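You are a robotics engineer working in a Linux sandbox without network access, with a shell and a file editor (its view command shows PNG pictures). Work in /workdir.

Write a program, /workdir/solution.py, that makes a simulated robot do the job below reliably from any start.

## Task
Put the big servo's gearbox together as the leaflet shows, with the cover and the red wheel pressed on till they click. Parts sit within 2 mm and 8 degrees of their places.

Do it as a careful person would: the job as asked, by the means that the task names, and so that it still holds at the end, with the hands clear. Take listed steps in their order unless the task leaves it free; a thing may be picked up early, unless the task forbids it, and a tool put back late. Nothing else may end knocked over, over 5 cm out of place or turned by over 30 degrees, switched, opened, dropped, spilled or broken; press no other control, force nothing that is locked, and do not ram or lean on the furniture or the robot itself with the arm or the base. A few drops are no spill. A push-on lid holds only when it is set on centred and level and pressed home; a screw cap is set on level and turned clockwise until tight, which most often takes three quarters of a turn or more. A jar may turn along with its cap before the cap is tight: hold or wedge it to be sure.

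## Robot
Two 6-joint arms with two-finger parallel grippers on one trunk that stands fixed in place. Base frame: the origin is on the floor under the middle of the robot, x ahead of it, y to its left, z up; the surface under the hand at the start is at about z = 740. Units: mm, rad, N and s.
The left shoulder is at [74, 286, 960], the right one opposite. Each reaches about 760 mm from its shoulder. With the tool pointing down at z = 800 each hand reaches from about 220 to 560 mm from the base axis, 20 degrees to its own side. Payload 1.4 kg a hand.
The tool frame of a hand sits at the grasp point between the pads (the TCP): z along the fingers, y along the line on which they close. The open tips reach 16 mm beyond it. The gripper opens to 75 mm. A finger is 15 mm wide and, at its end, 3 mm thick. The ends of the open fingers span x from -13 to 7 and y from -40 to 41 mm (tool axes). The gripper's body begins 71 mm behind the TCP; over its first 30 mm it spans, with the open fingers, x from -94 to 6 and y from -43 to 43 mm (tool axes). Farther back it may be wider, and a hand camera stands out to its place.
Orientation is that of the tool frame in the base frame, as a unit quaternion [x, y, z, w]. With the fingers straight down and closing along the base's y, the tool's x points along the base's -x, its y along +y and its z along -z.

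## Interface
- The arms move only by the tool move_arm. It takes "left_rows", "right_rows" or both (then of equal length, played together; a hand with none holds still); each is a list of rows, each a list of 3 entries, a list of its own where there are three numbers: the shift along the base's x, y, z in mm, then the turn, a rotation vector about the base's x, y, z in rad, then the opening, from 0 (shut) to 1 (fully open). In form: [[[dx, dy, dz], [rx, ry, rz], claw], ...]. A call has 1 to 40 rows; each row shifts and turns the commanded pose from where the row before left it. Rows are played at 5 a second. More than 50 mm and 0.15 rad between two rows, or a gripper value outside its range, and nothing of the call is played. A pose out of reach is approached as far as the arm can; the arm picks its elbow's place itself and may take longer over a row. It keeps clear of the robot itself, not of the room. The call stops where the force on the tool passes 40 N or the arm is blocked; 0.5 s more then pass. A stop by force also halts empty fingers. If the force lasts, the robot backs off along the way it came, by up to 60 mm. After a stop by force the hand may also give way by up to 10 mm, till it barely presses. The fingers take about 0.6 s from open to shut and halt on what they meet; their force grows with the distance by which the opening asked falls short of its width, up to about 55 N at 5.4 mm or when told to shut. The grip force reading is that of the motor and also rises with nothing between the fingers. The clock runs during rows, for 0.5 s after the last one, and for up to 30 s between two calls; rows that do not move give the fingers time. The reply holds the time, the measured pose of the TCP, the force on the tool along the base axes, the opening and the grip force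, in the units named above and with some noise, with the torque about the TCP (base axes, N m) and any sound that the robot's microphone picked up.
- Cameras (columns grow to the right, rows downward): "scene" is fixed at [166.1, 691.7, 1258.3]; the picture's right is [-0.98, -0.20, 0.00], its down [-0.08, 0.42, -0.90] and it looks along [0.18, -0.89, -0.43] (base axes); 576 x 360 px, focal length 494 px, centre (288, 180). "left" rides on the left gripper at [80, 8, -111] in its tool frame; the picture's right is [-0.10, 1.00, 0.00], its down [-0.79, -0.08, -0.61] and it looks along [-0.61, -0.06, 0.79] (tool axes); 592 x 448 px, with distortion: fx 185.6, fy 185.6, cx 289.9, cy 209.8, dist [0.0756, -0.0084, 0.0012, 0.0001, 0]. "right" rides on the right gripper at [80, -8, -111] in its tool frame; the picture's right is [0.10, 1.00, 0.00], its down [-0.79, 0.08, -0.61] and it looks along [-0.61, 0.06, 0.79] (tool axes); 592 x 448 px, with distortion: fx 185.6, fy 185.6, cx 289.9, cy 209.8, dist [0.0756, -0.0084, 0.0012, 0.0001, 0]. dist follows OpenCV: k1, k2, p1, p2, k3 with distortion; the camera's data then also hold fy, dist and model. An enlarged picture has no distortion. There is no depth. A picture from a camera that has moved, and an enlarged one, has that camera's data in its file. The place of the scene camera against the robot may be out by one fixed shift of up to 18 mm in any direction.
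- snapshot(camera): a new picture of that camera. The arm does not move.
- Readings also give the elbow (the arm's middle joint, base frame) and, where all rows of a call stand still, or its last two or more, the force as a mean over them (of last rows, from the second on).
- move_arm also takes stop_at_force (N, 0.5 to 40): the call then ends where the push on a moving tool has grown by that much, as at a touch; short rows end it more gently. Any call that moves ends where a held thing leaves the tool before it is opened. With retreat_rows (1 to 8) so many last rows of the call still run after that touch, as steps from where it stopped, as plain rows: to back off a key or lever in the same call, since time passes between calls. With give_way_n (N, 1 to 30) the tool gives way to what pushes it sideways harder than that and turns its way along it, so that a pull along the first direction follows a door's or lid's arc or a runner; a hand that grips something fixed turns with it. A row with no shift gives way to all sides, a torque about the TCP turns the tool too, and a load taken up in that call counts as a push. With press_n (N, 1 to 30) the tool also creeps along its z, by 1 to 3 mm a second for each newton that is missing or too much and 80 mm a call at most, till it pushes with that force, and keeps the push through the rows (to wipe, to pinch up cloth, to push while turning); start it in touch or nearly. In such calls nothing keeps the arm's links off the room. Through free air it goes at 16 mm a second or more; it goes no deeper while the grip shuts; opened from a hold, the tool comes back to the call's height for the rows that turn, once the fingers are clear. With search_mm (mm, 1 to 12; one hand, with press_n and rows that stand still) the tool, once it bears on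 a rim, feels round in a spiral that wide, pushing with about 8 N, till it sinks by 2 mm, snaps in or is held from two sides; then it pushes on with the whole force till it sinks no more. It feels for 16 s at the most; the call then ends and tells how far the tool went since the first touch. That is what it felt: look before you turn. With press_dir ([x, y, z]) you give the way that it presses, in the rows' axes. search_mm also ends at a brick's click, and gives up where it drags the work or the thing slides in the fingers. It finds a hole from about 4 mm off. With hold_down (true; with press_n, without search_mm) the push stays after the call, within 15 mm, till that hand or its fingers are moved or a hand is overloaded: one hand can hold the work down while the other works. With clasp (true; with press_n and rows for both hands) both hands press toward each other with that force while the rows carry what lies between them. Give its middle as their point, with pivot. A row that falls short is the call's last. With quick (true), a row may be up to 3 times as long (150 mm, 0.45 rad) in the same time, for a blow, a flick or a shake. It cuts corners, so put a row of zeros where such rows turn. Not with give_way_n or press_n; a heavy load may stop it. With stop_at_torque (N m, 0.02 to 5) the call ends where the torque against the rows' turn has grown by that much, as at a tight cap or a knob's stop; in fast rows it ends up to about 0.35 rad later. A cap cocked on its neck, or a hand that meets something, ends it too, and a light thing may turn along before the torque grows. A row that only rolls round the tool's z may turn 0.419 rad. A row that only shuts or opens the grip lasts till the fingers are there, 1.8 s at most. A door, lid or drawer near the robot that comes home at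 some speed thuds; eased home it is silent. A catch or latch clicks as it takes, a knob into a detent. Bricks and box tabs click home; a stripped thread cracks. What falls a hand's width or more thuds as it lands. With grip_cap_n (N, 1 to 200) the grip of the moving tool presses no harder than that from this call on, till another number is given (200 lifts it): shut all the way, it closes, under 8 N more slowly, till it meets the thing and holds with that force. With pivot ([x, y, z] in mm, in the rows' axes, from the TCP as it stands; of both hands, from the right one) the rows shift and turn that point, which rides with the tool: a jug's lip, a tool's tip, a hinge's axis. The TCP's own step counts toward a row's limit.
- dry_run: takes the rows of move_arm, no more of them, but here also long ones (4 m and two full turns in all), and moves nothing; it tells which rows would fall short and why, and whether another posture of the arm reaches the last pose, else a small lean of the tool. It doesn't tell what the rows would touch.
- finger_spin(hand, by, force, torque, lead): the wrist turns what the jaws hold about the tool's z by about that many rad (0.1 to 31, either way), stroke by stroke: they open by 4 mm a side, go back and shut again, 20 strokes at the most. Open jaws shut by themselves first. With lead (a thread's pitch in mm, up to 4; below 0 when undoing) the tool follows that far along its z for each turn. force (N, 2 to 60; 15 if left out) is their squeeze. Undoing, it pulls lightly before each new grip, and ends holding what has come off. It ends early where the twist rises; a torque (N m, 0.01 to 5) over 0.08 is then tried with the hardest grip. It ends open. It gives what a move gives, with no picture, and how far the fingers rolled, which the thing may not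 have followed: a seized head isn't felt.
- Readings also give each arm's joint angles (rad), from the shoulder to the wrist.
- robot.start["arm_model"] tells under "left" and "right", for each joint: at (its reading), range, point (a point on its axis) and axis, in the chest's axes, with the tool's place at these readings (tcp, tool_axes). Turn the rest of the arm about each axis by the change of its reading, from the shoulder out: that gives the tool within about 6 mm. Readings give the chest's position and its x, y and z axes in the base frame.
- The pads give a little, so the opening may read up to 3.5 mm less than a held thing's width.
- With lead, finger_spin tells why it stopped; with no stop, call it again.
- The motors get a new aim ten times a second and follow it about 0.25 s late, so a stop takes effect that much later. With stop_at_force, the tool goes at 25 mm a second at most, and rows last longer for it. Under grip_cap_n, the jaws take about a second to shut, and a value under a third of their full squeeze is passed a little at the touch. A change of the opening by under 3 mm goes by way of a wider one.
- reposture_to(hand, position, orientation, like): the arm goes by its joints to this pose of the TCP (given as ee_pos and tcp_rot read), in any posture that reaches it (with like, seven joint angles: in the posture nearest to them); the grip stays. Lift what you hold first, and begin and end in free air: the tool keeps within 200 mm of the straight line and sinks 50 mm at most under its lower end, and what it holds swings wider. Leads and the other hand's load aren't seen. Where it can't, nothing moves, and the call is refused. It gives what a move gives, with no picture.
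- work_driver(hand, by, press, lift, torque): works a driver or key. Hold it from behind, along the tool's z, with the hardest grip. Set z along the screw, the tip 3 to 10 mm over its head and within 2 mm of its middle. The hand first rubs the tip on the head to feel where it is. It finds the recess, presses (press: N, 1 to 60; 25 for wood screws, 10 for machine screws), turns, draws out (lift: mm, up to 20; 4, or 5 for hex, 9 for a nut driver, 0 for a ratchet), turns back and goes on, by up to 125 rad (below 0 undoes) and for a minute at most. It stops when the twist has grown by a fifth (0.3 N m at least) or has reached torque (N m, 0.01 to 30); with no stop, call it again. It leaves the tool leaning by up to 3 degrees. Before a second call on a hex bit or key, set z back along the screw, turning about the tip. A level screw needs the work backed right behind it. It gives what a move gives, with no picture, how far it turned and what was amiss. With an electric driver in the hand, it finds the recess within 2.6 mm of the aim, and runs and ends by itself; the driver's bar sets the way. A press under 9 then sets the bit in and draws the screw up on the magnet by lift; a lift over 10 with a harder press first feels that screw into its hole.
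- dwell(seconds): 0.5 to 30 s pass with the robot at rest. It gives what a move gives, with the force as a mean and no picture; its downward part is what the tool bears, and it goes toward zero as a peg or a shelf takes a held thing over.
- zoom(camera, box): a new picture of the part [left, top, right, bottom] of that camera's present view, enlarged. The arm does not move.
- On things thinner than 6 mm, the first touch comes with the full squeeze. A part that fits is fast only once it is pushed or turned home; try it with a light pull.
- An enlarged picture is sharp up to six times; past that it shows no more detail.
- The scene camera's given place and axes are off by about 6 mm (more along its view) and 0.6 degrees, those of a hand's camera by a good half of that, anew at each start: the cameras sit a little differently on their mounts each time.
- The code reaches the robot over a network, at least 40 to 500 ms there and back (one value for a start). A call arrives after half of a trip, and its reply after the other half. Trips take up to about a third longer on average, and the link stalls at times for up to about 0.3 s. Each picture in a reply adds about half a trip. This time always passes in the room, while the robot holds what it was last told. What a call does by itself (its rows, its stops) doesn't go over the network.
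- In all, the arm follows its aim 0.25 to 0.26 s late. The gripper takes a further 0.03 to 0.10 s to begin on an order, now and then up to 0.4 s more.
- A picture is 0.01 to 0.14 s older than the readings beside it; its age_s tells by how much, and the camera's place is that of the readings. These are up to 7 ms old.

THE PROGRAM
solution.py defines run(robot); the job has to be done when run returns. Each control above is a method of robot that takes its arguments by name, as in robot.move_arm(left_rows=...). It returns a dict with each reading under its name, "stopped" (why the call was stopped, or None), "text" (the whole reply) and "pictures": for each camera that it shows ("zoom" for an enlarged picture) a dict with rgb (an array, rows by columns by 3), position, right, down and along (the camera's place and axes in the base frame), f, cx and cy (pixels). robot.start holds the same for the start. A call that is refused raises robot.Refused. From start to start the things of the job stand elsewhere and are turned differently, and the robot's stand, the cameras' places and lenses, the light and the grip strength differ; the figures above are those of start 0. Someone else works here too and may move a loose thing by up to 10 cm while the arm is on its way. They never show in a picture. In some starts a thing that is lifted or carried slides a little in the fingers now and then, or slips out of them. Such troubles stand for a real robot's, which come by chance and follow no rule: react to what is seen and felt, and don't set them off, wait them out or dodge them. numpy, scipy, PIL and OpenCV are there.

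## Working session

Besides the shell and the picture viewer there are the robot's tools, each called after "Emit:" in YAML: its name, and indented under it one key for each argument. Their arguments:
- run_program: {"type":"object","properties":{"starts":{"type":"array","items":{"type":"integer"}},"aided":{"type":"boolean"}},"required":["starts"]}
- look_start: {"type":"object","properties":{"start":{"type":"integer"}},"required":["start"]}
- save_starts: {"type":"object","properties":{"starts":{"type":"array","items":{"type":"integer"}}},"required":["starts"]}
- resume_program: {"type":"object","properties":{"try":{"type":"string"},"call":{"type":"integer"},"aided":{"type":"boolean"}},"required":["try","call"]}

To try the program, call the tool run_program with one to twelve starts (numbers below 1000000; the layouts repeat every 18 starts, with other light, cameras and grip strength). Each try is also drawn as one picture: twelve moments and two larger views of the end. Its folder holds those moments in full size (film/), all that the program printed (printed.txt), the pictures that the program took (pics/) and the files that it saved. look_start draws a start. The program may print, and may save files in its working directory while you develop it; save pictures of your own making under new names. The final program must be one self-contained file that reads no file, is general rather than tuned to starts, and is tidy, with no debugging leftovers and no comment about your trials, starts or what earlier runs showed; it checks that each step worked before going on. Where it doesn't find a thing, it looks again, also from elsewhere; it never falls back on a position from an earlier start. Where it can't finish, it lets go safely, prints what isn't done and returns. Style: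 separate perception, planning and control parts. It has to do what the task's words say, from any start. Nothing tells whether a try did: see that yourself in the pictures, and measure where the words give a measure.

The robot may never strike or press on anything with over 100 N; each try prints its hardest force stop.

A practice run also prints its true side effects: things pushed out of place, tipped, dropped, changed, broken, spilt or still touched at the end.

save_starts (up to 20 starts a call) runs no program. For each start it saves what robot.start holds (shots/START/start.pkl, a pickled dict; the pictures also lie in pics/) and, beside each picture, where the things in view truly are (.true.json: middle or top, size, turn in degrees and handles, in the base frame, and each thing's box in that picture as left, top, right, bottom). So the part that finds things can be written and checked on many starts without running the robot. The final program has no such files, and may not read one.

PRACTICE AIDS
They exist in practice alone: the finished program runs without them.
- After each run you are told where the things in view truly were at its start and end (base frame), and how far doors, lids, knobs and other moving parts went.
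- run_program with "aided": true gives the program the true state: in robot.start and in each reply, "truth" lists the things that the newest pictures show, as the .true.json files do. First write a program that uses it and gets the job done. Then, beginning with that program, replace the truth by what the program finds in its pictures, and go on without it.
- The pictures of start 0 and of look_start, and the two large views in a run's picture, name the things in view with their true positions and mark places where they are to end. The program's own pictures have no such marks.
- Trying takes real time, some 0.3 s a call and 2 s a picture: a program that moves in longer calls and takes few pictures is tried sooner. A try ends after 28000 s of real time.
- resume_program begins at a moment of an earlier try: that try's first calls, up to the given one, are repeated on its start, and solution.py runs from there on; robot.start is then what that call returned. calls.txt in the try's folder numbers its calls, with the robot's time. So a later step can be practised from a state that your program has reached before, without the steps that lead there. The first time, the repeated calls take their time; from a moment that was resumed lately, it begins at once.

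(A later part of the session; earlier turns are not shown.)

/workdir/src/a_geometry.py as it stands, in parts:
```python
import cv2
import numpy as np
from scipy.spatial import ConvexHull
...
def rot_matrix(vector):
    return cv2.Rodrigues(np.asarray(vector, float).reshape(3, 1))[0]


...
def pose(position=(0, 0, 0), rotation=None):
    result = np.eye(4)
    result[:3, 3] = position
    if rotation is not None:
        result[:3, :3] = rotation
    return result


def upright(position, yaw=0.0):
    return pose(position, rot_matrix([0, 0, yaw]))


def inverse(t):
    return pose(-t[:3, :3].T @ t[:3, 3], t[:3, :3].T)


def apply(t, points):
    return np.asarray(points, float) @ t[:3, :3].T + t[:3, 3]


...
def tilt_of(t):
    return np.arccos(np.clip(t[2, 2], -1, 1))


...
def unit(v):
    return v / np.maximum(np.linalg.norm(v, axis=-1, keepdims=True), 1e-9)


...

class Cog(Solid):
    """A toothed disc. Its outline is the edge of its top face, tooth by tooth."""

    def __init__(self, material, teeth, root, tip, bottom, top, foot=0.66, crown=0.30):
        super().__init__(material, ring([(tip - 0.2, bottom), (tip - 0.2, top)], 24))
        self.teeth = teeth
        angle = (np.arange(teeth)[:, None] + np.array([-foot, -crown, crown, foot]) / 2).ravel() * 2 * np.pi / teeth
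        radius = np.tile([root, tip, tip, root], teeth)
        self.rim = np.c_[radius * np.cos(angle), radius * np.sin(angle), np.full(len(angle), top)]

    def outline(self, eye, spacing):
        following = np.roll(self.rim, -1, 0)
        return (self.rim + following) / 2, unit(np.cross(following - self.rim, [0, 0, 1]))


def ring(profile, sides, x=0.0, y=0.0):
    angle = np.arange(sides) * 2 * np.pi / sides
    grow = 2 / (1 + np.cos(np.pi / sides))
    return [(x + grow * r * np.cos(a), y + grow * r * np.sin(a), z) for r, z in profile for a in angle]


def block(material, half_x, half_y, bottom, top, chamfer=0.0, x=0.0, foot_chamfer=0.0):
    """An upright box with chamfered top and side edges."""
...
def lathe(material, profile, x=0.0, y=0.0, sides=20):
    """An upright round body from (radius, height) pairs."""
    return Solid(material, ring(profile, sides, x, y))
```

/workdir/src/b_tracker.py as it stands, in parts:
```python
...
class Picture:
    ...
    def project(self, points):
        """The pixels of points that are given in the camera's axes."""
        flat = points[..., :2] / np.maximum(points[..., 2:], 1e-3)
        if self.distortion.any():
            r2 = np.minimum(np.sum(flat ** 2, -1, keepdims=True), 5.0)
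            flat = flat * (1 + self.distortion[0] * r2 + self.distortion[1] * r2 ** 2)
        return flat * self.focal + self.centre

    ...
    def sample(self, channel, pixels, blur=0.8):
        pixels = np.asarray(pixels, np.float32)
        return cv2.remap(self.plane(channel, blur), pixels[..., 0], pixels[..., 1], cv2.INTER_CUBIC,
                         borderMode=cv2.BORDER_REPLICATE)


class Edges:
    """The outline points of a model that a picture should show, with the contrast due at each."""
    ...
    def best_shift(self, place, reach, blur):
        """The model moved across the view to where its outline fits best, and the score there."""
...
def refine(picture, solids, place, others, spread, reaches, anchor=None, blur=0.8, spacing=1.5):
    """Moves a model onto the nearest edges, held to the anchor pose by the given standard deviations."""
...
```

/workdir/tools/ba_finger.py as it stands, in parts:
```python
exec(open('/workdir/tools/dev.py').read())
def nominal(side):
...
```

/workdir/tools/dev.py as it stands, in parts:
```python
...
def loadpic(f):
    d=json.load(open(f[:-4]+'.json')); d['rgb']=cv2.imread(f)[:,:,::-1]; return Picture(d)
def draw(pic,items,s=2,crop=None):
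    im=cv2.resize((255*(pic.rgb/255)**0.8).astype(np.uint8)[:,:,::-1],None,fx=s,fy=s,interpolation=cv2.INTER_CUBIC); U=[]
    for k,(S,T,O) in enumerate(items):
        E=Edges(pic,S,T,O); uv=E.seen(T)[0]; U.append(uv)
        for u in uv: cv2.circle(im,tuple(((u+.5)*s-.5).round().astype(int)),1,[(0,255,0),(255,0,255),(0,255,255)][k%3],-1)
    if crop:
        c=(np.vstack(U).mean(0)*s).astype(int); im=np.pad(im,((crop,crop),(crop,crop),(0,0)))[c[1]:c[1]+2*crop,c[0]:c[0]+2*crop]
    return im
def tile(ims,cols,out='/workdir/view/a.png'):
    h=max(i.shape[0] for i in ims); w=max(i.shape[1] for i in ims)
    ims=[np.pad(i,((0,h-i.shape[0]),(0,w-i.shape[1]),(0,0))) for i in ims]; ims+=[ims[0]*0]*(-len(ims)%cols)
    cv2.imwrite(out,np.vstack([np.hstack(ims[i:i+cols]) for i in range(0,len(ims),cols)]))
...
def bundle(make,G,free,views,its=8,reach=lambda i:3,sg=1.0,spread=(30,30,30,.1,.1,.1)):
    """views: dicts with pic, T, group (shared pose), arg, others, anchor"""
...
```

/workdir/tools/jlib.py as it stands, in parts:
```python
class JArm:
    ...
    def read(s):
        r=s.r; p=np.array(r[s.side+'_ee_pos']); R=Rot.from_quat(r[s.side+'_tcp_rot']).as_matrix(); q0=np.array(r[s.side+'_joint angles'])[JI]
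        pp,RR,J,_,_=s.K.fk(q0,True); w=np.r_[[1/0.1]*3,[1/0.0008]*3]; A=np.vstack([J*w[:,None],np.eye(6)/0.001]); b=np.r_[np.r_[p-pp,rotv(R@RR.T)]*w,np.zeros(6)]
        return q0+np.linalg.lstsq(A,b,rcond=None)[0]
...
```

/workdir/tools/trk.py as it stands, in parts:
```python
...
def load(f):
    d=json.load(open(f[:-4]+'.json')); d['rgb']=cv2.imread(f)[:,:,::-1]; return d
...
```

View /workdir/start0/pics/000_scene.png

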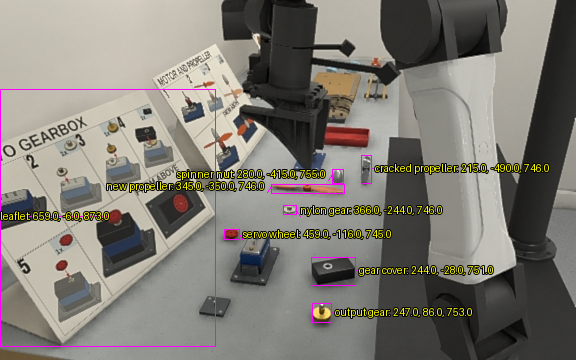

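```bash
cd /workdir && cat tools/lab_parts.py; ls runs/005_start0/pics | head -200 | tr '\n' ' '; cat tools/truths.py; python3 tools/truths.py | head -100
```

```text
import sys; sys.path.insert(0,'tools')
from trk import *
from scipy.optimize import least_squares
np.set_printoptions(precision=2,suppress=True,linewidth=200)
P='runs/005_start0/pics/%s_zoom.png'
def px(pts,box,ox,oy,s=2.6): return (np.array(pts,float)-[ox,oy])/s+box-0.5
def fit(views,circles,x0,fixed,pos):
    names=list(x0)
    def res(x):
        g={**dict(zip(names,x)),**fixed}; out=[]
        for i,(n,L) in enumerate(views):
            v=V[i]; T=nudged(inverse(v.read)@upright(pos),np.r_[x[len(names)+5*i:][:5],0]); out.append(x[len(names)+5*i+3:][:2]*10)
            for c,uv in L.items():
                r,z=g[circles[c][0]],g[circles[c][1]]
                a=np.linspace(0,2*np.pi,3000); q=v.project(apply(T,np.c_[r*np.cos(a),r*np.sin(a),a*0+z])); ctr=q.mean(0)
                for u in uv:
                    k=np.argmax(unit(q-ctr)@unit(u-ctr)); t=unit(q[(k+1)%2999]-q[k-1]); out.append([(u-q[k])@[t[1],-t[0]]])
        return np.concatenate(out)
    V=[View(load(P%n)) for n,L in views]; st=[]
    for v,(n,L) in zip(V,views):
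        c=list(L)[0]; T=inverse(v.read)@upright(pos); q=apply(T,[0,0,5]); u=L[c].mean(0); w=np.r_[(u-v.c)/v.f,1]*q[2]-q; st+=list(T[:3,:3].T@w)+[0,0]
    r=least_squares(res,np.r_[list(x0.values()),st],diff_step=1e-4,x_scale='jac'); print(dict(zip(names,r.x.round(2).tolist())),np.std(r.fun)); print(r.x[len(names):].reshape(-1,5))
    Ts=[nudged(inverse(v.read)@upright(pos),np.r_[r.x[len(names)+5*i:][:5],0]) for i,v in enumerate(V)]
    return V,Ts,{**dict(zip(names,r.x)),**fixed}
def teeth(v,T,r,z):
    a=np.arange(1024)*2*np.pi/1024; q=v.project(apply(T,np.c_[r*np.cos(a),r*np.sin(a),a*0+z])).astype(np.float32)
    p=cv2.remap(v.ch[0],q[:,:1],q[:,1:],1).ravel(); F=np.abs(np.fft.rfft(p)); print('teeth',np.argsort(-F[8:])[:3]+8)
a=lambda p:px(p,[220,80],0,0); b=lambda p:px(p,[210,100],572,0)
V,Ts,g=fit([('047',dict(D=a([(300,38),(470,110),(543,278),(470,465),(280,566),(105,505),(34,322),(105,142)]),P=a([(327,240),(427,337),(306,465),(205,368)]),H=a([(318,312),(359,352),(316,396),(277,354)]))),
 ('052',dict(D=b([(1000,138),(1072,210),(1030,312),(745,487),(655,410),(715,270),(850,168)]),P=b([(1022,385),(975,460),(880,494),(858,462),(915,385),(995,355)]),H=b([(972,412),(912,450),(932,418),(950,440)]),B=b([(930,94),(770,150),(655,275)])))],
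 dict(D=('R','zd'),P=('rp','H'),H=('rh','H'),B=('R','z0')),dict(zd=3.5,rp=5,H=12,rh=1.9),dict(R=12.5,z0=0),[366,-244,740])
teeth(V[0],Ts[0],12,g['zd']); teeth(V[0],Ts[0],g['rp']-.5,g['H'])
a=lambda p:px(p,[145,50],0,572); b=lambda p:px(p,[155,50],572,572)
V,Ts,g=fit([('059',dict(D=a([(300,596),(470,672),(545,868),(465,1055),(280,1124),(105,1040),(33,870),(105,680)]),T=a([(282,876),(320,914),(282,953),(244,914)]),S=a([(293,789),(250,803),(338,808)]),U=a([(204,890),(371,895),(287,980)]))),
 ('064',dict(D=b([(880,685),(1040,728),(1108,850),(1040,958),(760,1025),(645,960),(607,875),(700,728)]),T=b([(857,1106),(941,1104),(898,1078),(900,1132)]),B=b([(870,600),(1020,645),(690,660),(615,750)]),S=b([(860,818),(785,865),(933,850)]),U=b([(880,965),(805,1020),(963,1005)])))],
 dict(D=('R','zd'),T=('rt','H'),B=('R','z0'),S=('rs','zd'),U=('rs','zs')),dict(zd=10,rt=2.4,z0=4,rs=4,zs=19),dict(R=13.5,H=27),[247,86,740])
teeth(V[0],Ts[0],13,g['zd'])
c=lambda p:px(p,[200,120],1144,0)
V,Ts,g=fit([('042',dict(D=c([(1610,136),(1700,215),(1610,365),(1450,480),(1320,514),(1217,435),(1280,295),(1450,170)]),B=c([(1555,82),(1400,130),(1250,245),(1195,330)]),U=c([(1430,98),(1340,128),(1275,195)]),H=c([(1487,208),(1575,192),(1629,218),(1634,274),(1595,343),(1523,408),(1437,454),(1356,471),(1299,454),(1282,404),(1315,333),(1390,259)])))],
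 dict(D=('R','H'),B=('R','z0'),U=('ru','zz'),H=('rh','H')),dict(z0=7,ru=9,rh=11),dict(R=15,H=11,zz=0),[459,-116,740])
000_left.json 000_left.png 000_right.json 000_right.png 000_scene.json 000_scene.png 005_zoom.json 005_zoom.png 008_zoom.json 008_zoom.png 010_zoom.json 010_zoom.png 013_zoom.json 013_zoom.png 015_zoom.json 015_zoom.png 017_zoom.json 017_zoom.png 020_zoom.json 020_zoom.png 022_zoom.json 022_zoom.png 025_zoom.json 025_zoom.png 027_zoom.json 027_zoom.png 030_zoom.json 030_zoom.png 032_zoom.json 032_zoom.png 037_zoom.json 037_zoom.png 040_zoom.json 040_zoom.png 042_zoom.json 042_zoom.png 047_zoom.json 047_zoom.png 050_zoom.json 050_zoom.png 052_zoom.json 052_zoom.png 059_zoom.json 059_zoom.png 061_zoom.json 061_zoom.png 064_zoom.json 064_zoom.png 069_zoom.json 069_zoom.png 071_zoom.json 071_zoom.png 074_zoom.json 074_zoom.png 079_zoom.json 079_zoom.png 081_zoom.json 081_zoom.png 084_zoom.json 084_zoom.png 089_zoom.json 089_zoom.png 091_zoom.json 091_zoom.png 094_zoom.json 094_zoom.png 096_zoom.json 096_zoom.png 098_zoom.json 098_zoom.png 101_zoom.json 101_zoom.png 103_zoom.json 103_zoom.png 105_zoom.json 105_zoom.png 108_zoom.json 108_zoom.png import pickle,json,glob,numpy as np
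for s in range(18):
    d=pickle.load(open(f'shots/{s}/start.pkl','rb'))
    T={}
    for f in glob.glob(f'shots/{s}/pics/*.true.json'):
        for t in json.load(open(f))['things']: T[t['name']]=t
    print(s,'L',d['left_ee_pos'],'R',d['right_ee_pos'],'scene',d['pictures']['scene']['position'],d['pictures']['scene']['f'],d['pictures']['left']['f'],d['pictures']['left']['rgb'].shape)
    print('   ',*[f"{n}:{T[n]['centre']} {T[n]['yaw']} t{T[n]['tilt']};" for n in ['nylon gear','output gear','gear cover','servo wheel','leaflet'] if n in T], [n for n in T if n not in ['nylon gear','output gear','gear cover','servo wheel','leaflet','new propeller','spinner nut','cracked propeller']])
0 L [269.2, 49.0, 1010.7] R [336.2, -204.3, 979.4] scene [ 166.1  691.7 1258.3] 494.5 185.6 (448, 592, 3)
    nylon gear:[366.0, -244.0, 746.0] -35.0 t0; output gear:[247.0, 86.0, 753.0] -68.0 t0; gear cover:[244.0, -28.0, 751.0] 28.0 t0; servo wheel:[459.0, -116.0, 745.0] -132.0 t0; leaflet:[659.0, -6.0, 873.0] -103.0 t0; []
1 L [297.8, 146.8, 979.6] R [266.2, -67.9, 1016.0] scene [-140.2 1071.  1217.3] 494.5 185.6 (448, 592, 3)
    nylon gear:[364.0, 137.0, 746.0] -130.0 t0; output gear:[253.0, 131.0, 753.0] -154.0 t0; gear cover:[343.0, -61.0, 751.0] 88.0 t0; servo wheel:[475.0, -87.0, 745.0] 116.0 t0; leaflet:[654.0, 98.0, 873.0] -87.0 t0; []
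2 L [265.1, 70.5, 1005.4] R [302.8, -133.7, 979.9] scene [ 147.1  687.6 1167. ] 494.5 185.6 (448, 592, 3)
    nylon gear:[449.0, -1.0, 746.0] -82.0 t0; output gear:[427.0, -132.0, 753.0] 44.0 t0; gear cover:[286.0, -46.0, 751.0] -3.0 t0; servo wheel:[277.0, 43.0, 745.0] -145.0 t0; leaflet:[608.0, -29.0, 873.0] -97.0 t0; []
3 L [301.9, 140.9, 1019.3] R [264.6, -64.1, 979.6] scene [  28.8 -631.6 1202.8] 494.5 185.6 (448, 592, 3)
    nylon gear:[463.0, 45.0, 746.0] -131.0 t0; output gear:[487.0, 230.0, 753.0] 122.0 t0; gear cover:[284.0, -7.0, 751.0] 2.0 t0; servo wheel:[249.0, -81.0, 745.0] 23.0 t0; leaflet:[650.0, 46.0, 873.0] -85.0 t0; []
4 L [315.2, 102.3, 979.8] R [301.6, -137.2, 979.3] scene [ -18.4 -705.5 1233.5] 494.5 185.6 (448, 592, 3)
    nylon gear:[336.0, 87.0, 746.0] -97.0 t0; output gear:[251.0, -38.0, 753.0] 142.0 t0; gear cover:[392.0, -179.0, 751.0] 117.0 t0; servo wheel:[475.0, -68.0, 745.0] -54.0 t0; leaflet:[660.0, 8.0, 873.0] -91.0 t0; []
5 L [257.0, 84.2, 1001.7] R [294.8, -153.2, 979.1] scene [  11.8 -729.6 1114. ] 494.5 185.6 (448, 592, 3)
    nylon gear:[227.0, 57.0, 746.0] 66.0 t0; output gear:[337.0, 84.0, 753.0] -85.0 t0; gear cover:[234.0, -36.0, 751.0] -83.0 t0; servo wheel:[305.0, -82.0, 745.0] 106.0 t0; leaflet:[610.0, -19.0, 873.0] -89.0 t0; []
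6 L [299.8, 145.1, 1004.3] R [316.4, -105.3, 979.3] scene [-116.4 1006.4 1270.9] 494.5 185.6 (448, 592, 3)
    nylon gear:[561.0, 45.0, 746.0] 130.0 t0; output gear:[359.0, -26.0, 753.0] -62.0 t0; gear cover:[384.0, 76.0, 751.0] 34.0 t0; servo wheel:[523.0, -55.0, 745.0] 70.0 t0; []
7 L [271.8, 32.4, 981.6] R [284.5, -272.6, 1022.5] scene [ 145.2  630.1 1185.3] 494.5 185.6 (448, 592, 3)
    nylon gear:[260.0, -214.0, 746.0] 84.0 t0; output gear:[300.0, -70.0, 753.0] 146.0 t0; gear cover:[384.0, 38.0, 751.0] -71.0 t0; servo wheel:[308.0, -148.0, 745.0] 162.0 t0; leaflet:[602.0, -86.0, 873.0] -104.0 t0; []
8 L [290.2, 164.9, 1009.2] R [309.2, -120.2, 979.7] scene [ -56.2  666.6 1097.1] 494.5 185.6 (448, 592, 3)
    nylon gear:[483.0, 53.0, 746.0] -99.0 t0; output gear:[278.0, 78.0, 753.0] 64.0 t0; gear cover:[362.0, -149.0, 751.0] 40.0 t0; servo wheel:[329.0, 165.0, 745.0] 60.0 t0; leaflet:[641.0, -2.0, 873.0] -84.0 t0; []
9 L [353.3, 276.2, 979.0] R [315.6, -102.5, 979.8] scene [   8.9  800.6 1049.4] 494.5 185.6 (448, 592, 3)
    nylon gear:[437.0, -53.0, 746.0] 140.0 t0; output gear:[398.0, 255.0, 753.0] 56.0 t0; gear cover:[276.0, -56.0, 751.0] 13.0 t0; servo wheel:[359.0, 139.0, 745.0] 8.0 t0; leaflet:[702.0, 42.0, 873.0] -101.0 t0; []
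10 L [328.2, 223.5, 977.9] R [266.1, -44.3, 979.7] scene [ 129.1 -627.  1089.9] 494.5 185.6 (448, 592, 3)
    nylon gear:[410.0, 149.0, 746.0] -168.0 t0; output gear:[359.0, 121.0, 753.0] 119.0 t0; gear cover:[517.0, 9.0, 751.0] -118.0 t0; servo wheel:[367.0, -54.0, 745.0] -90.0 t0; []
11 L [272.5, -4.6, 982.0] R [324.0, -318.1, 979.0] scene [  72.2  585.2 1072.9] 494.5 185.6 (448, 592, 3)
    nylon gear:[301.0, 34.0, 746.0] 161.0 t0; output gear:[365.0, -131.0, 753.0] 135.0 t0; gear cover:[399.0, -275.0, 751.0] 89.0 t0; servo wheel:[324.0, -272.0, 745.0] 118.0 t0; leaflet:[673.0, -121.0, 873.0] -92.0 t0; []
12 L [262.6, 70.6, 979.7] R [251.4, -474.0, 1015.2] scene [  82.9  639.8 1209.9] 494.5 185.6 (448, 592, 3)
    nylon gear:[418.0, -94.0, 746.0] -107.0 t0; output gear:[497.0, -119.0, 753.0] 36.0 t0; gear cover:[517.0, 16.0, 751.0] -72.0 t0; servo wheel:[319.0, 40.0, 745.0] 172.0 t0; leaflet:[680.0, 37.0, 873.0] -89.0 t0; ['scrap tray', 'plywood rib']
13 L [268.7, 50.5, 980.9] R [351.5, -272.0, 979.6] scene [ 121.  -801.3 1185.5] 494.5 185.6 (448, 592, 3)
    nylon gear:[312.0, -20.0, 746.0] -38.0 t0; output gear:[510.0, -96.0, 753.0] -163.0 t0; gear cover:[320.0, -167.0, 751.0] 76.0 t0; servo wheel:[432.0, -252.0, 745.0] 0.0 t0; leaflet:[665.0, -82.0, 873.0] -92.0 t0; []
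14 L [269.9, -13.4, 982.0] R [288.6, -268.8, 978.3] scene [ 314.5  691.2 1132.5] 494.5 185.6 (448, 592, 3)
    nylon gear:[417.0, -235.0, 746.0] 67.0 t0; output gear:[392.0, -162.0, 753.0] 38.0 t0; gear cover:[253.0, -147.0, 751.0] -76.0 t0; servo wheel:[283.0, -59.0, 745.0] 134.0 t0; leaflet:[634.0, -520.0, 873.0] -90.0 t0; []
15 L [310.5, 118.3, 980.0] R [324.6, -223.0, 1010.5] scene [ 106.8 -774.6 1098.9] 494.5 185.6 (448, 592, 3)
    nylon gear:[485.0, -117.0, 746.0] 80.0 t0; output gear:[317.0, 15.0, 753.0] 39.0 t0; gear cover:[353.0, -211.0, 751.0] 102.0 t0; servo wheel:[346.0, 140.0, 745.0] 170.0 t0; leaflet:[661.0, -61.0, 873.0] -78.0 t0; []
16 L [319.1, 236.4, 1001.8] R [260.4, -77.6, 978.6] scene [  38.1  748.7 1218.1] 494.5 185.6 (448, 592, 3)
    nylon gear:[366.0, 12.0, 746.0] -93.0 t0; output gear:[310.0, 209.0, 753.0] 90.0 t0; gear cover:[277.0, -41.0, 751.0] 111.0 t0; servo wheel:[432.0, 42.0, 745.0] -154.0 t0; leaflet:[640.0, 107.0, 873.0] -88.0 t0; []
17 L [312.0, 120.4, 979.6] R [306.3, -125.1, 979.2] scene [ 219.4  700.4 1239.7] 494.5 185.6 (448, 592, 3)
    nylon gear:[452.0, -144.0, 746.0] -71.0 t0; output gear:[412.0, 13.0, 753.0] 61.0 t0; gear cover:[424.0, 156.0, 751.0] 20.0 t0; servo wheel:[347.0, 79.0, 745.0] 65.0 t0; leaflet:[721.0, 11.0, 873.0] -92.0 t0; []
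```

```bash
cd /workdir && cat > tools/show.py <<'EOF'
import sys,glob
exec(open('/workdir/tools/dev.py').read())
d=sys.argv[1]; cols=int(sys.argv[2]); sc=float(sys.argv[3]); ims=[]
for n in sys.argv[4:]:
    for f in sorted(glob.glob(f'/workdir/runs/{d}*/pics/{n}*.png')):
        im=cv2.resize(cv2.imread(f),None,fx=sc,fy=sc,interpolation=cv2.INTER_AREA if sc<1 else cv2.INTER_CUBIC); cv2.putText(im,f.split('/')[-1][:-4],(4,14),0,0.5,(0,255,255),1); ims.append(im)
tile(ims,cols)
EOF
python3 tools/show.py 005_start0 4 0.8 037 040 042 047 050 052 059 061 064 069 074 081
```

```text
(no output)
```

View /workdir/view/a.png

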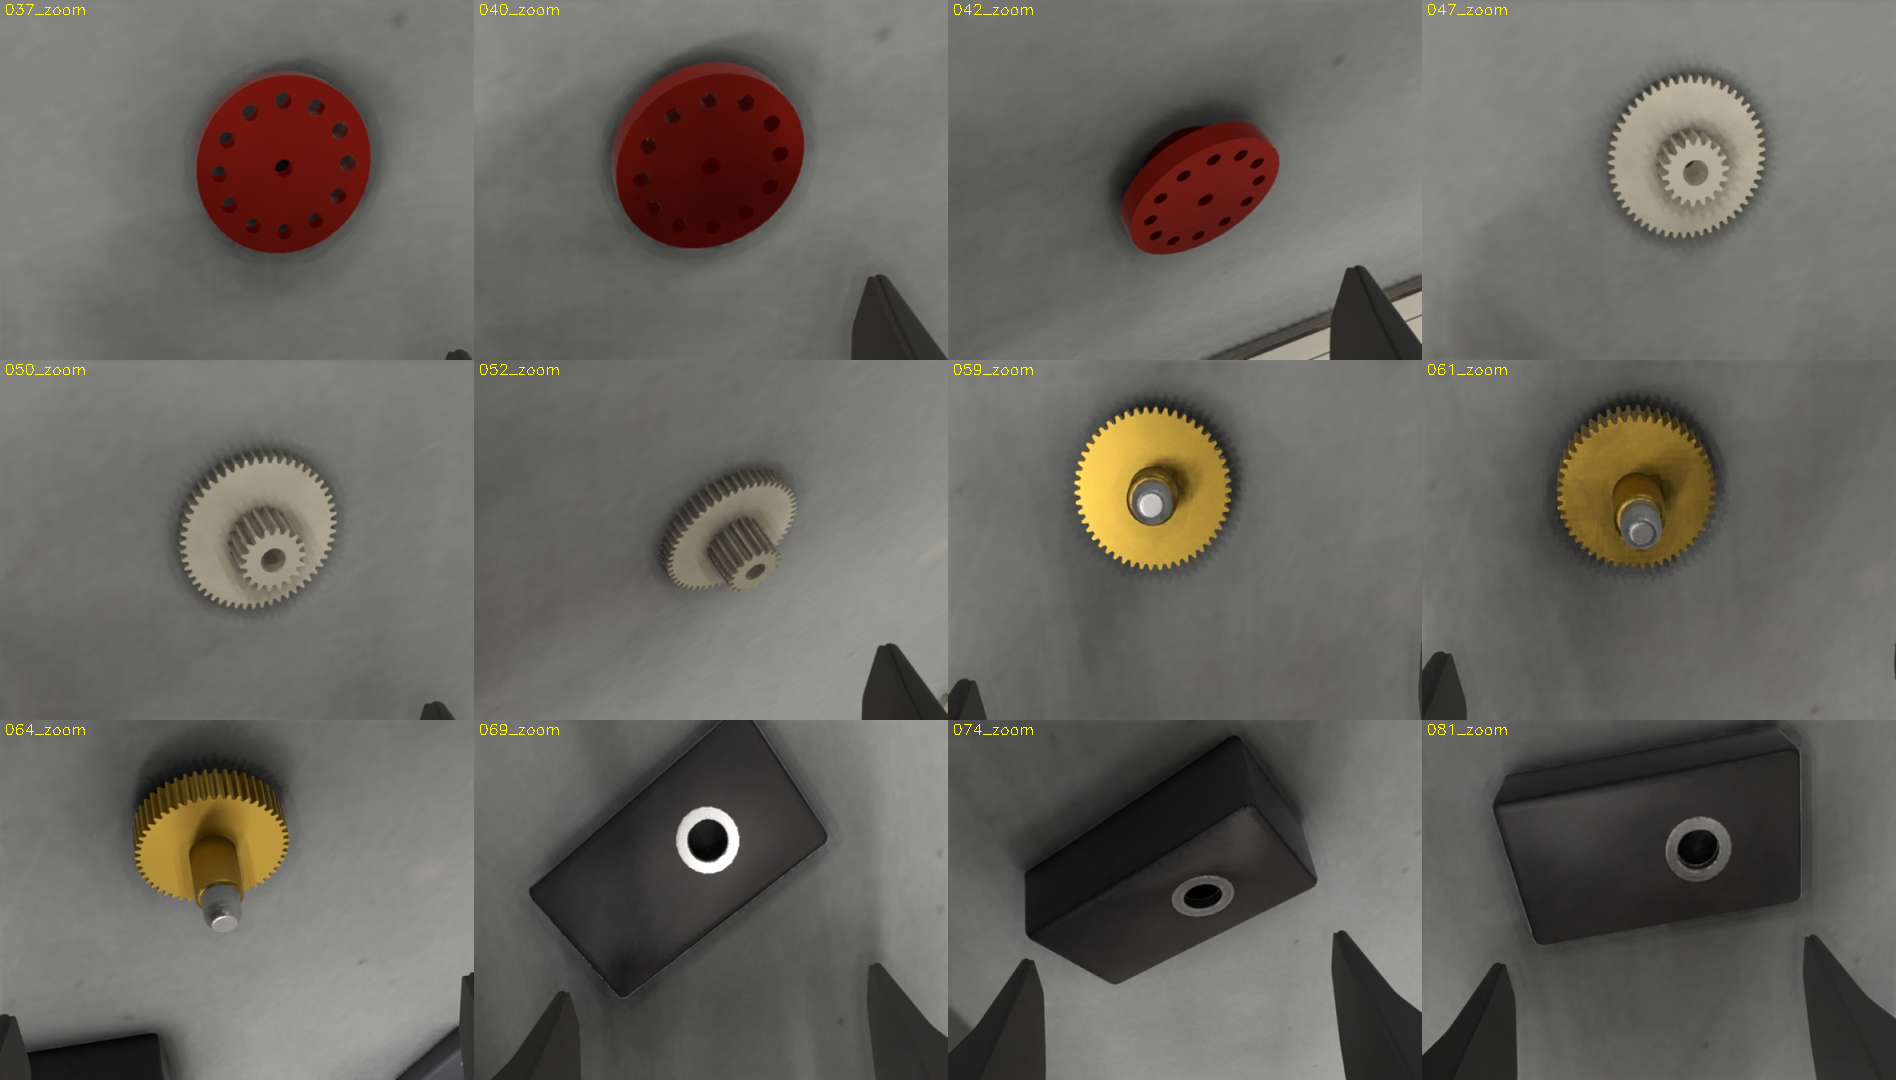

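```bash
cd /workdir && sed -n 1,30p tools/ba_servo.py; python3 - <<'EOF'
import pickle,json
st=pickle.load(open('shots/0/start.pkl','rb'))
print(st['arm_model']['left']); print(st['arm_model']['right'])
print(json.load(open('runs/005_start0/pics/047_zoom.json')))
EOF
```

```text
import sys,glob,pickle; sys.path.insert(0,'tools')
from trk import *
np.set_printoptions(precision=2,suppress=True,linewidth=200)
G=dict(sx=48,sy=24,sz=7.6,sr=3.0,px=56,py=32,pz=6.8,pc=1,bx=35,by=19,zb0=23.4,zb1=44.6,bc=0.8,dx=31.8,dy=15.7,zd=50.8,dc=1.5,xp=25.1,zp=54.5,rp=3.06,xo=-10,ro=2.4,zo=60,to=1.0,ho=3,xm=9.4,rm=1.6,zm=61,tm=0.7,hm=2.5,zc=25,hc=14)
def servo(g):
    S=[block('plate',g['px'],g['py'],0,g['pz'],g['pc']),block('blue',g['bx'],g['by'],g['zb0'],g['zb1'],g['bc']),block('deck',g['dx'],g['dy'],g['zb1'],g['zd'],g['dc']),
       block('case',g['bx'],g['by'],g['pz'],g['zb0'],g['bc']),lathe('brass',[(g['rp'],g['zd']),(g['rp'],g['zp'])],g['xp'])]
    S+=[block('case',3.5,g['hc'],g['pz'],g['zc'],1,x=s*38.5) for s in(1,-1)]
    S+=[lathe('screw',[(g['sr'],g['pz']),(g['sr'],g['pz']+0.3)],a*g['sx'],b*g['sy'],12) for a in(1,-1) for b in(1,-1)]
    S+=[lathe('pin',[(g['r'+k],g['zd']),(g['r'+k],g['z'+k]-g['h'+k]),(g['t'+k],g['z'+k])],g['x'+k]) for k in 'om']
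    return S
def coarse(S,T,view,R=70):
    E=edges(S,T,view); P,N,ch,sg,own=E
    uv=view.project(apply(T,P)); n=unit(view.project(apply(T,P+0.01*N))-uv)
    sc=np.zeros((2*R+1,2*R+1),np.float32); g={}
    for c in np.unique(ch):
        b=cv2.GaussianBlur(view.ch[c],(0,0),3.5); gx,gy=cv2.Sobel(b,-1,1,0)/8,cv2.Sobel(b,-1,0,1)/8; m=np.sqrt(gx**2+gy**2+4)
        g[c]=[np.pad(x/m,R) for x in(gx,gy)]
    for (u,v),nn,c,s in zip(uv.round().astype(int),n,ch,sg):
        sc-=s*(nn[0]*g[c][0][v:v+2*R+1,u:u+2*R+1]+nn[1]*g[c][1][v:v+2*R+1,u:u+2*R+1])
    v,u=np.unravel_index(sc.argmax(),sc.shape); z=apply(T,P)[:,2].mean()
    return pose([(u-R)*z/view.f,(v-R)*z/view.f,0])@T
def crop(v,T,S):
    im=draw(v,T,edges(S[-2:],T,v,[(S[2],T)],spacing=0.7),s=5); u=(v.project(apply(T,[[5,0,55]]))[0]*5).astype(int); im=np.pad(im,((400,400),(400,400),(0,0)))
    return im[u[1]+400-200:u[1]+400+200,u[0]:u[0]+800]
if __name__=='__main__':
    f=sorted(glob.glob('runs/005_start0/pics/*zoom.png')); f=f[:12]+f[27:]
    V=[View(load(x)) for x in f]; W=upright([383,-19,740],1.575); S=servo(G)
    Ts=[refine(S,coarse(S,inverse(v.read)@W,v),v)[0] for v in V]
    free=[k for k in G if k not in('bx','sz')]
{'at': [0.78627, 0.33301, 0.0, 1.31092, 1.49016, 1.58057, 0.77388], 'range': [[-2.58309, 3.01942], [-1.53589, 2.05949], [0.0, 0.0], [0.03491, 3.05433], [-1.53589, 1.53589], [0.03491, 3.10669], [-2.05949, 2.05949]], 'point': [[60.0, 300.0, -40.9], [74.1, 285.8, 0.0], [74.1, 285.8, 0.0], [135.1, 224.8, 249.5], [310.8, 48.7, 291.4], [339.1, 20.4, 217.7], [311.6, 48.4, 182.1]], 'axis': [[0.0, 0.0, -1.0], [0.7078, 0.7064, 0.0], [0.0, 0.0, 0.0], [0.7078, 0.7064, 0.0], [0.7078, 0.7064, 0.0], [0.7064, -0.7077, 0.0075], [-0.0122, -0.0016, 0.9999]], 'slides': [False, False, False, False, False, False, False],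 'tcp': [269.2, 49.1, 50.6], 'tool_axes': [[-0.9999, 0.0123, -0.0122], [0.0123, 0.9999, 0.0017], [0.0122, 0.0016, -0.9999]]}
{'at': [0.28554, 0.23684, 0.0, 1.56277, 1.34094, 1.55788, 0.27489], 'range': [[-2.58309, 3.01942], [-1.53589, 2.05949], [0.0, 0.0], [0.03491, 3.05433], [-1.53589, 1.53589], [0.03491, 3.10669], [-2.05949, 2.05949]], 'point': [[60.0, -300.0, -40.9], [79.2, -294.3, 0.0], [79.2, -294.3, 0.0], [138.6, -276.9, 256.6], [380.6, -205.9, 259.5], [418.6, -194.7, 185.5], [380.6, -205.4, 150.2]], 'axis': [[0.0, 0.0, 1.0], [-0.2817, 0.9595, 0.0], [0.0, 0.0, 0.0], [-0.2817, 0.9595, 0.0], [-0.2817, 0.9595, 0.0], [-0.9595, -0.2817, -0.0011], [-0.0026, 0.0127, -0.9999]], 'slides': [False, False, False, False, False, False, False], 'tcp': [336.3, -204.2, 19.3], 'tool_axes': [[-0.9999, -0.0106, 0.0025], [-0.0105, 0.9999, 0.0127], [-0.0026, 0.0127, -0.9999]]}
{'position': [320.6, -249.7, 897.7], 'right': [0.4324, 0.896, 0.1007], 'down': [0.7481, -0.4189, 0.5146], 'along': [0.5033, -0.1472, -0.8515], 'f': 1121.7, 'cx': 229.5, 'cy': 566.2, 'age_s': 0.029}
```

```bash
cd /workdir && python3 - <<'EOF'
import re
s=open('src/a_geometry.py').read()
a=s.index('class Cog(Solid):'); b=s.index('def ring(')
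s=s[:a]+'''class Cog(Solid):
    """A toothed disc. Its outline is the edge of its top face, tooth by tooth."""

    def __init__(self, material, teeth, root, tip, bottom, top, foot=0.66, crown=0.30):
        super().__init__(material, ring([(tip - 0.2, bottom), (tip - 0.2, top)], 24))
        self.teeth, self.middle, self.top = teeth, (root + tip) / 2, top
        angle = (np.arange(teeth)[:, None] + np.array([-foot, -crown, crown, foot]) / 2).ravel() * 2 * np.pi / teeth
        radius = np.tile([root, tip, tip, root], teeth)
        self.rim = np.c_[radius * np.cos(angle), radius * np.sin(angle), np.full(len(angle), top)]

    def turned(self, angle):
        twin = copy.copy(self)
        twin.rim = self.rim @ rot_matrix([0, 0, angle]).T
        return twin

    def outline(self, eye, spacing):
        following = np.roll(self.rim, -1, 0)
        return (self.rim + following) / 2, unit(np.cross(following - self.rim, [0, 0, 1]))


'''+s[b:]
s=s.replace('import cv2\n','import copy\n\nimport cv2\n',1)
open('src/a_geometry.py','w').write(s)
EOF
cat > tools/ba_parts.py <<'EOF'
exec(open('/workdir/tools/dev.py').read())
P='runs/005_start0/pics/%s_zoom.png'
def phase(pic,T,c):
    a=np.arange(720)*2*np.pi/720; u=pic.project(apply(T,np.c_[c.middle*np.cos(a),c.middle*np.sin(a),a*0+c.top]))
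    v=pic.sample(0,u[None])[0]; z=np.mean((v-v.mean())*np.exp(1j*c.teeth*a)); return np.angle(z)/c.teeth,abs(z)
def nylon(g,ph):
    return [Cog('nylon',52,g['r0'],g['R'],0,g['zd'],g['f'],g['c']).turned(ph[0]),Cog('nylon',18,g['p0'],g['rp'],g['zd'],g['H'],g['f2'],g['c2']).turned(ph[1]),lathe('bore',[(g['rh'],g['H']-.1),(g['rh'],g['H']+.02)])]
def brass(g,ph):
    return [Cog('brass',50,g['r0'],g['R'],g['z0'],g['zd'],g['f'],g['c']).turned(ph[0]),lathe('brass',[(g['rs'],g['zd']),(g['rs'],g['zs'])]),lathe('pin',[(g['r1'],g['zs']),(g['r1'],g['z1']),(g['r2'],g['H'])])]
def wheel(g,ph):
    a=ph[0]+np.arange(12)*np.pi/6
    return [lathe('red',[(g['R'],g['z0']),(g['R'],g['H'])],sides=48),lathe('red',[(g['ru'],0),(g['ru'],g['z0'])],sides=24)]
def cover(g,ph):
    return [block('cover',g['x'],g['y'],0,g['H'],g['c'],foot_chamfer=g['fc']),lathe('ring',[(g['ro'],g['H']-.1),(g['ro'],g['H']+g['t'])],g['e'],sides=32),lathe('hole',[(g['ri'],g['H']),(g['ri'],g['H']+g['t']+.02)],g['e'],sides=32)]
which=sys.argv[1]
make,G,fixed,names,pos,yaw={
'nylon':(nylon,dict(r0=11.4,R=12.5,zd=3.3,f=.66,c=.3,p0=4.0,rp=5.1,H=11.7,f2=.66,c2=.3,rh=1.9),['R','zd'],['047','050','052'],[366,-244,740],0),
'brass':(brass,dict(r0=12.4,R=13.5,z0=5.8,zd=11.1,f=.66,c=.3,rs=4.1,zs=21,r1=3.5,z1=24.5,r2=2,H=27),['R','zd'],['059','061','064'],[247,86,740],0),
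'wheel':(wheel,dict(R=15,z0=7.1,H=11,ru=7.2),['R','H'],['037','040','042'],[459,-116,740],0),
'cover':(cover,dict(x=35,y=19,H=22,c=.8,fc=.3,ro=6.5,ri=4.2,e=-10,t=.1),['x'],['069','071','074','079','081','084'],[244,-28,740],np.radians(28))}[which]
views=[]
for n in names:
    pic=loadpic(P%n); T=inverse(pic.camera)@upright(pos,yaw); best=None
    for dz in(-.08,-.04,0,.04,.08):
      for k in range(3 if which in('nylon','brass') else 1):
        S=make(G,(k*2*np.pi/51/3,0))[:1]; T1=pose(T[:3,3]*(1+dz),T[:3,:3]); T1,sc=Edges(pic,S,T1).best_shift(T1,170,1.5 if which in('nylon','brass') else 3)
        if best is None or sc>best[0]: best=(sc,T1,k)
    sc,T,k=best; ph=[k*2*np.pi/51/3,0]
    f=refine(pic,make(G,ph)[:1],T,(),(5,5,5,.06,.06,.1),[5,4,3,3,2] if which in('nylon','brass') else [20,12,8,5,3]); T=f.place
    S=make(G,(0,0)); ph=tuple(phase(pic,T,c)[0] for c in S if isinstance(c,Cog)) or (0,)
    print(n,sc,f.share,[phase(pic,T,c) for c in S if isinstance(c,Cog)])
    views.append(dict(pic=pic,T=T,group=n,arg=ph,spread=(30,30,30,.06,.06,.3),spacing=.7))
G=bundle(make,G,[k for k in G if k not in fixed],views,its=12,reach=lambda i:6 if i<5 and which in('wheel','cover') else 3)
for v in views: W=v['pic'].camera@v['T']; print(W[:3,3],np.degrees(tilt_of(W)))
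tile([draw(v['pic'],[(make(G,v['arg']),v['T'],())],2.5 if which!='cover' else 1.3,320) for v in views],3,'/workdir/view/%s.png'%which)
EOF
for w in nylon brass wheel cover; do python3 tools/ba_parts.py $w; done; python3 -c "
import cv2,numpy as np
cv2.imwrite('view/a.png',np.vstack([cv2.imread('view/%s.png'%w) for w in('nylon','brass')]))
cv2.imwrite('view/b.png',np.vstack([cv2.imread('view/%s.png'%w) for w in('wheel','cover')]))"
```

```text
047 0.8416002 1.0 [(np.float64(0.040949153076655066), np.float64(24.075949471041188)), (np.float64(-0.13810882383330558), np.float64(15.005723487358242))]
050 0.81037146 0.9951923076923077 [(np.float64(0.040936701153676744), np.float64(20.663217025583123)), (np.float64(-0.1404663818719419), np.float64(7.289316040121002))]
052 0.5841619 0.8173076923076923 [(np.float64(0.040099208192638174), np.float64(9.841287508494323)), (np.float64(0.03168148726423033), np.float64(1.3558122116494873))]
{'r0': 11.54, 'R': 12.5, 'zd': 3.3, 'f': 0.64, 'c': 0.32, 'p0': 4.11, 'rp': 5.08, 'H': 11.2, 'f2': 0.55, 'c2': 0.36, 'rh': 1.87}
[[0.08 0.07 0.17]
 [1.   1.   0.75]]
[ 363.06 -239.63  751.08] 0.9108426879698042
[ 362.6  -241.5   751.28] 1.2515925020444774
[ 357.47 -242.21  750.27] 1.2567439952031332
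059 0.92855096 0.995 [(np.float64(-0.043161230624524184), np.float64(25.683482012461525))]
061 0.80974394 0.975 [(np.float64(-0.04410290628600724), np.float64(10.051795476502592))]
064 0.4964038 0.485 [(np.float64(0.00019843199615390803), np.float64(4.217741404764587))]
{'r0': 12.57, 'R': 13.5, 'z0': 5.8, 'zd': 11.1, 'f': 0.64, 'c': 0.32, 'rs': 4.22, 'zs': 20.82, 'r1': 3.26, 'z1': 24.91, 'r2': 2.0, 'H': 27.0}
[[0.12 0.17 0.58]
 [0.99 1.   0.49]]
[236.84  91.02 750.43] 4.451093247891131
[237.56  91.46 746.7 ] 4.839044926692664
[235.53  93.4  741.83] 2.9384944989697477
037 0.96214384 0.7941176470588235 []
040 0.9350602 0.9411764705882353 []
042 0.9312718 0.9705882352941176 []
{'R': 15, 'z0': 6.91, 'H': 11, 'ru': 7.36}
[[0.36 0.17 0.15]
 [0.86 0.95 0.95]]
[ 458.44 -108.48  739.29] 5.619764937297001
[ 453.07 -116.93  742.03] 1.503945694105073
[ 453.44 -117.17  744.1 ] 1.5784884916833284
069 0.43577793 0.9481481481481482 []
071 0.4775862 0.8805031446540881 []
074 0.50416136 0.9298245614035088 []
079 0.41724196 0.6713286713286714 []
081 0.4344109 0.8947368421052632 []
084 0.5640558 0.9941520467836257 []
{'x': 35, 'y': 18.89, 'H': 22.07, 'c': 1.15, 'fc': 0.26, 'ro': 6.5, 'ri': 4.2, 'e': -10.0, 't': 0.1}
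[[0.16 0.19 0.12 0.26 0.2  0.11]
 [0.74 0.76 0.75 0.68 0.76 0.79]]
[232.82 -18.94 737.12] 5.073716673247497
[236.03 -21.67 735.89] 4.622599428189662
[236.19 -26.09 736.48] 5.904323731766263
[235.87 -20.53 740.1 ] 4.570793562870032
[234.87 -16.16 737.83] 5.174405871317769
[235.25 -20.29 734.34] 5.102227582949562
```

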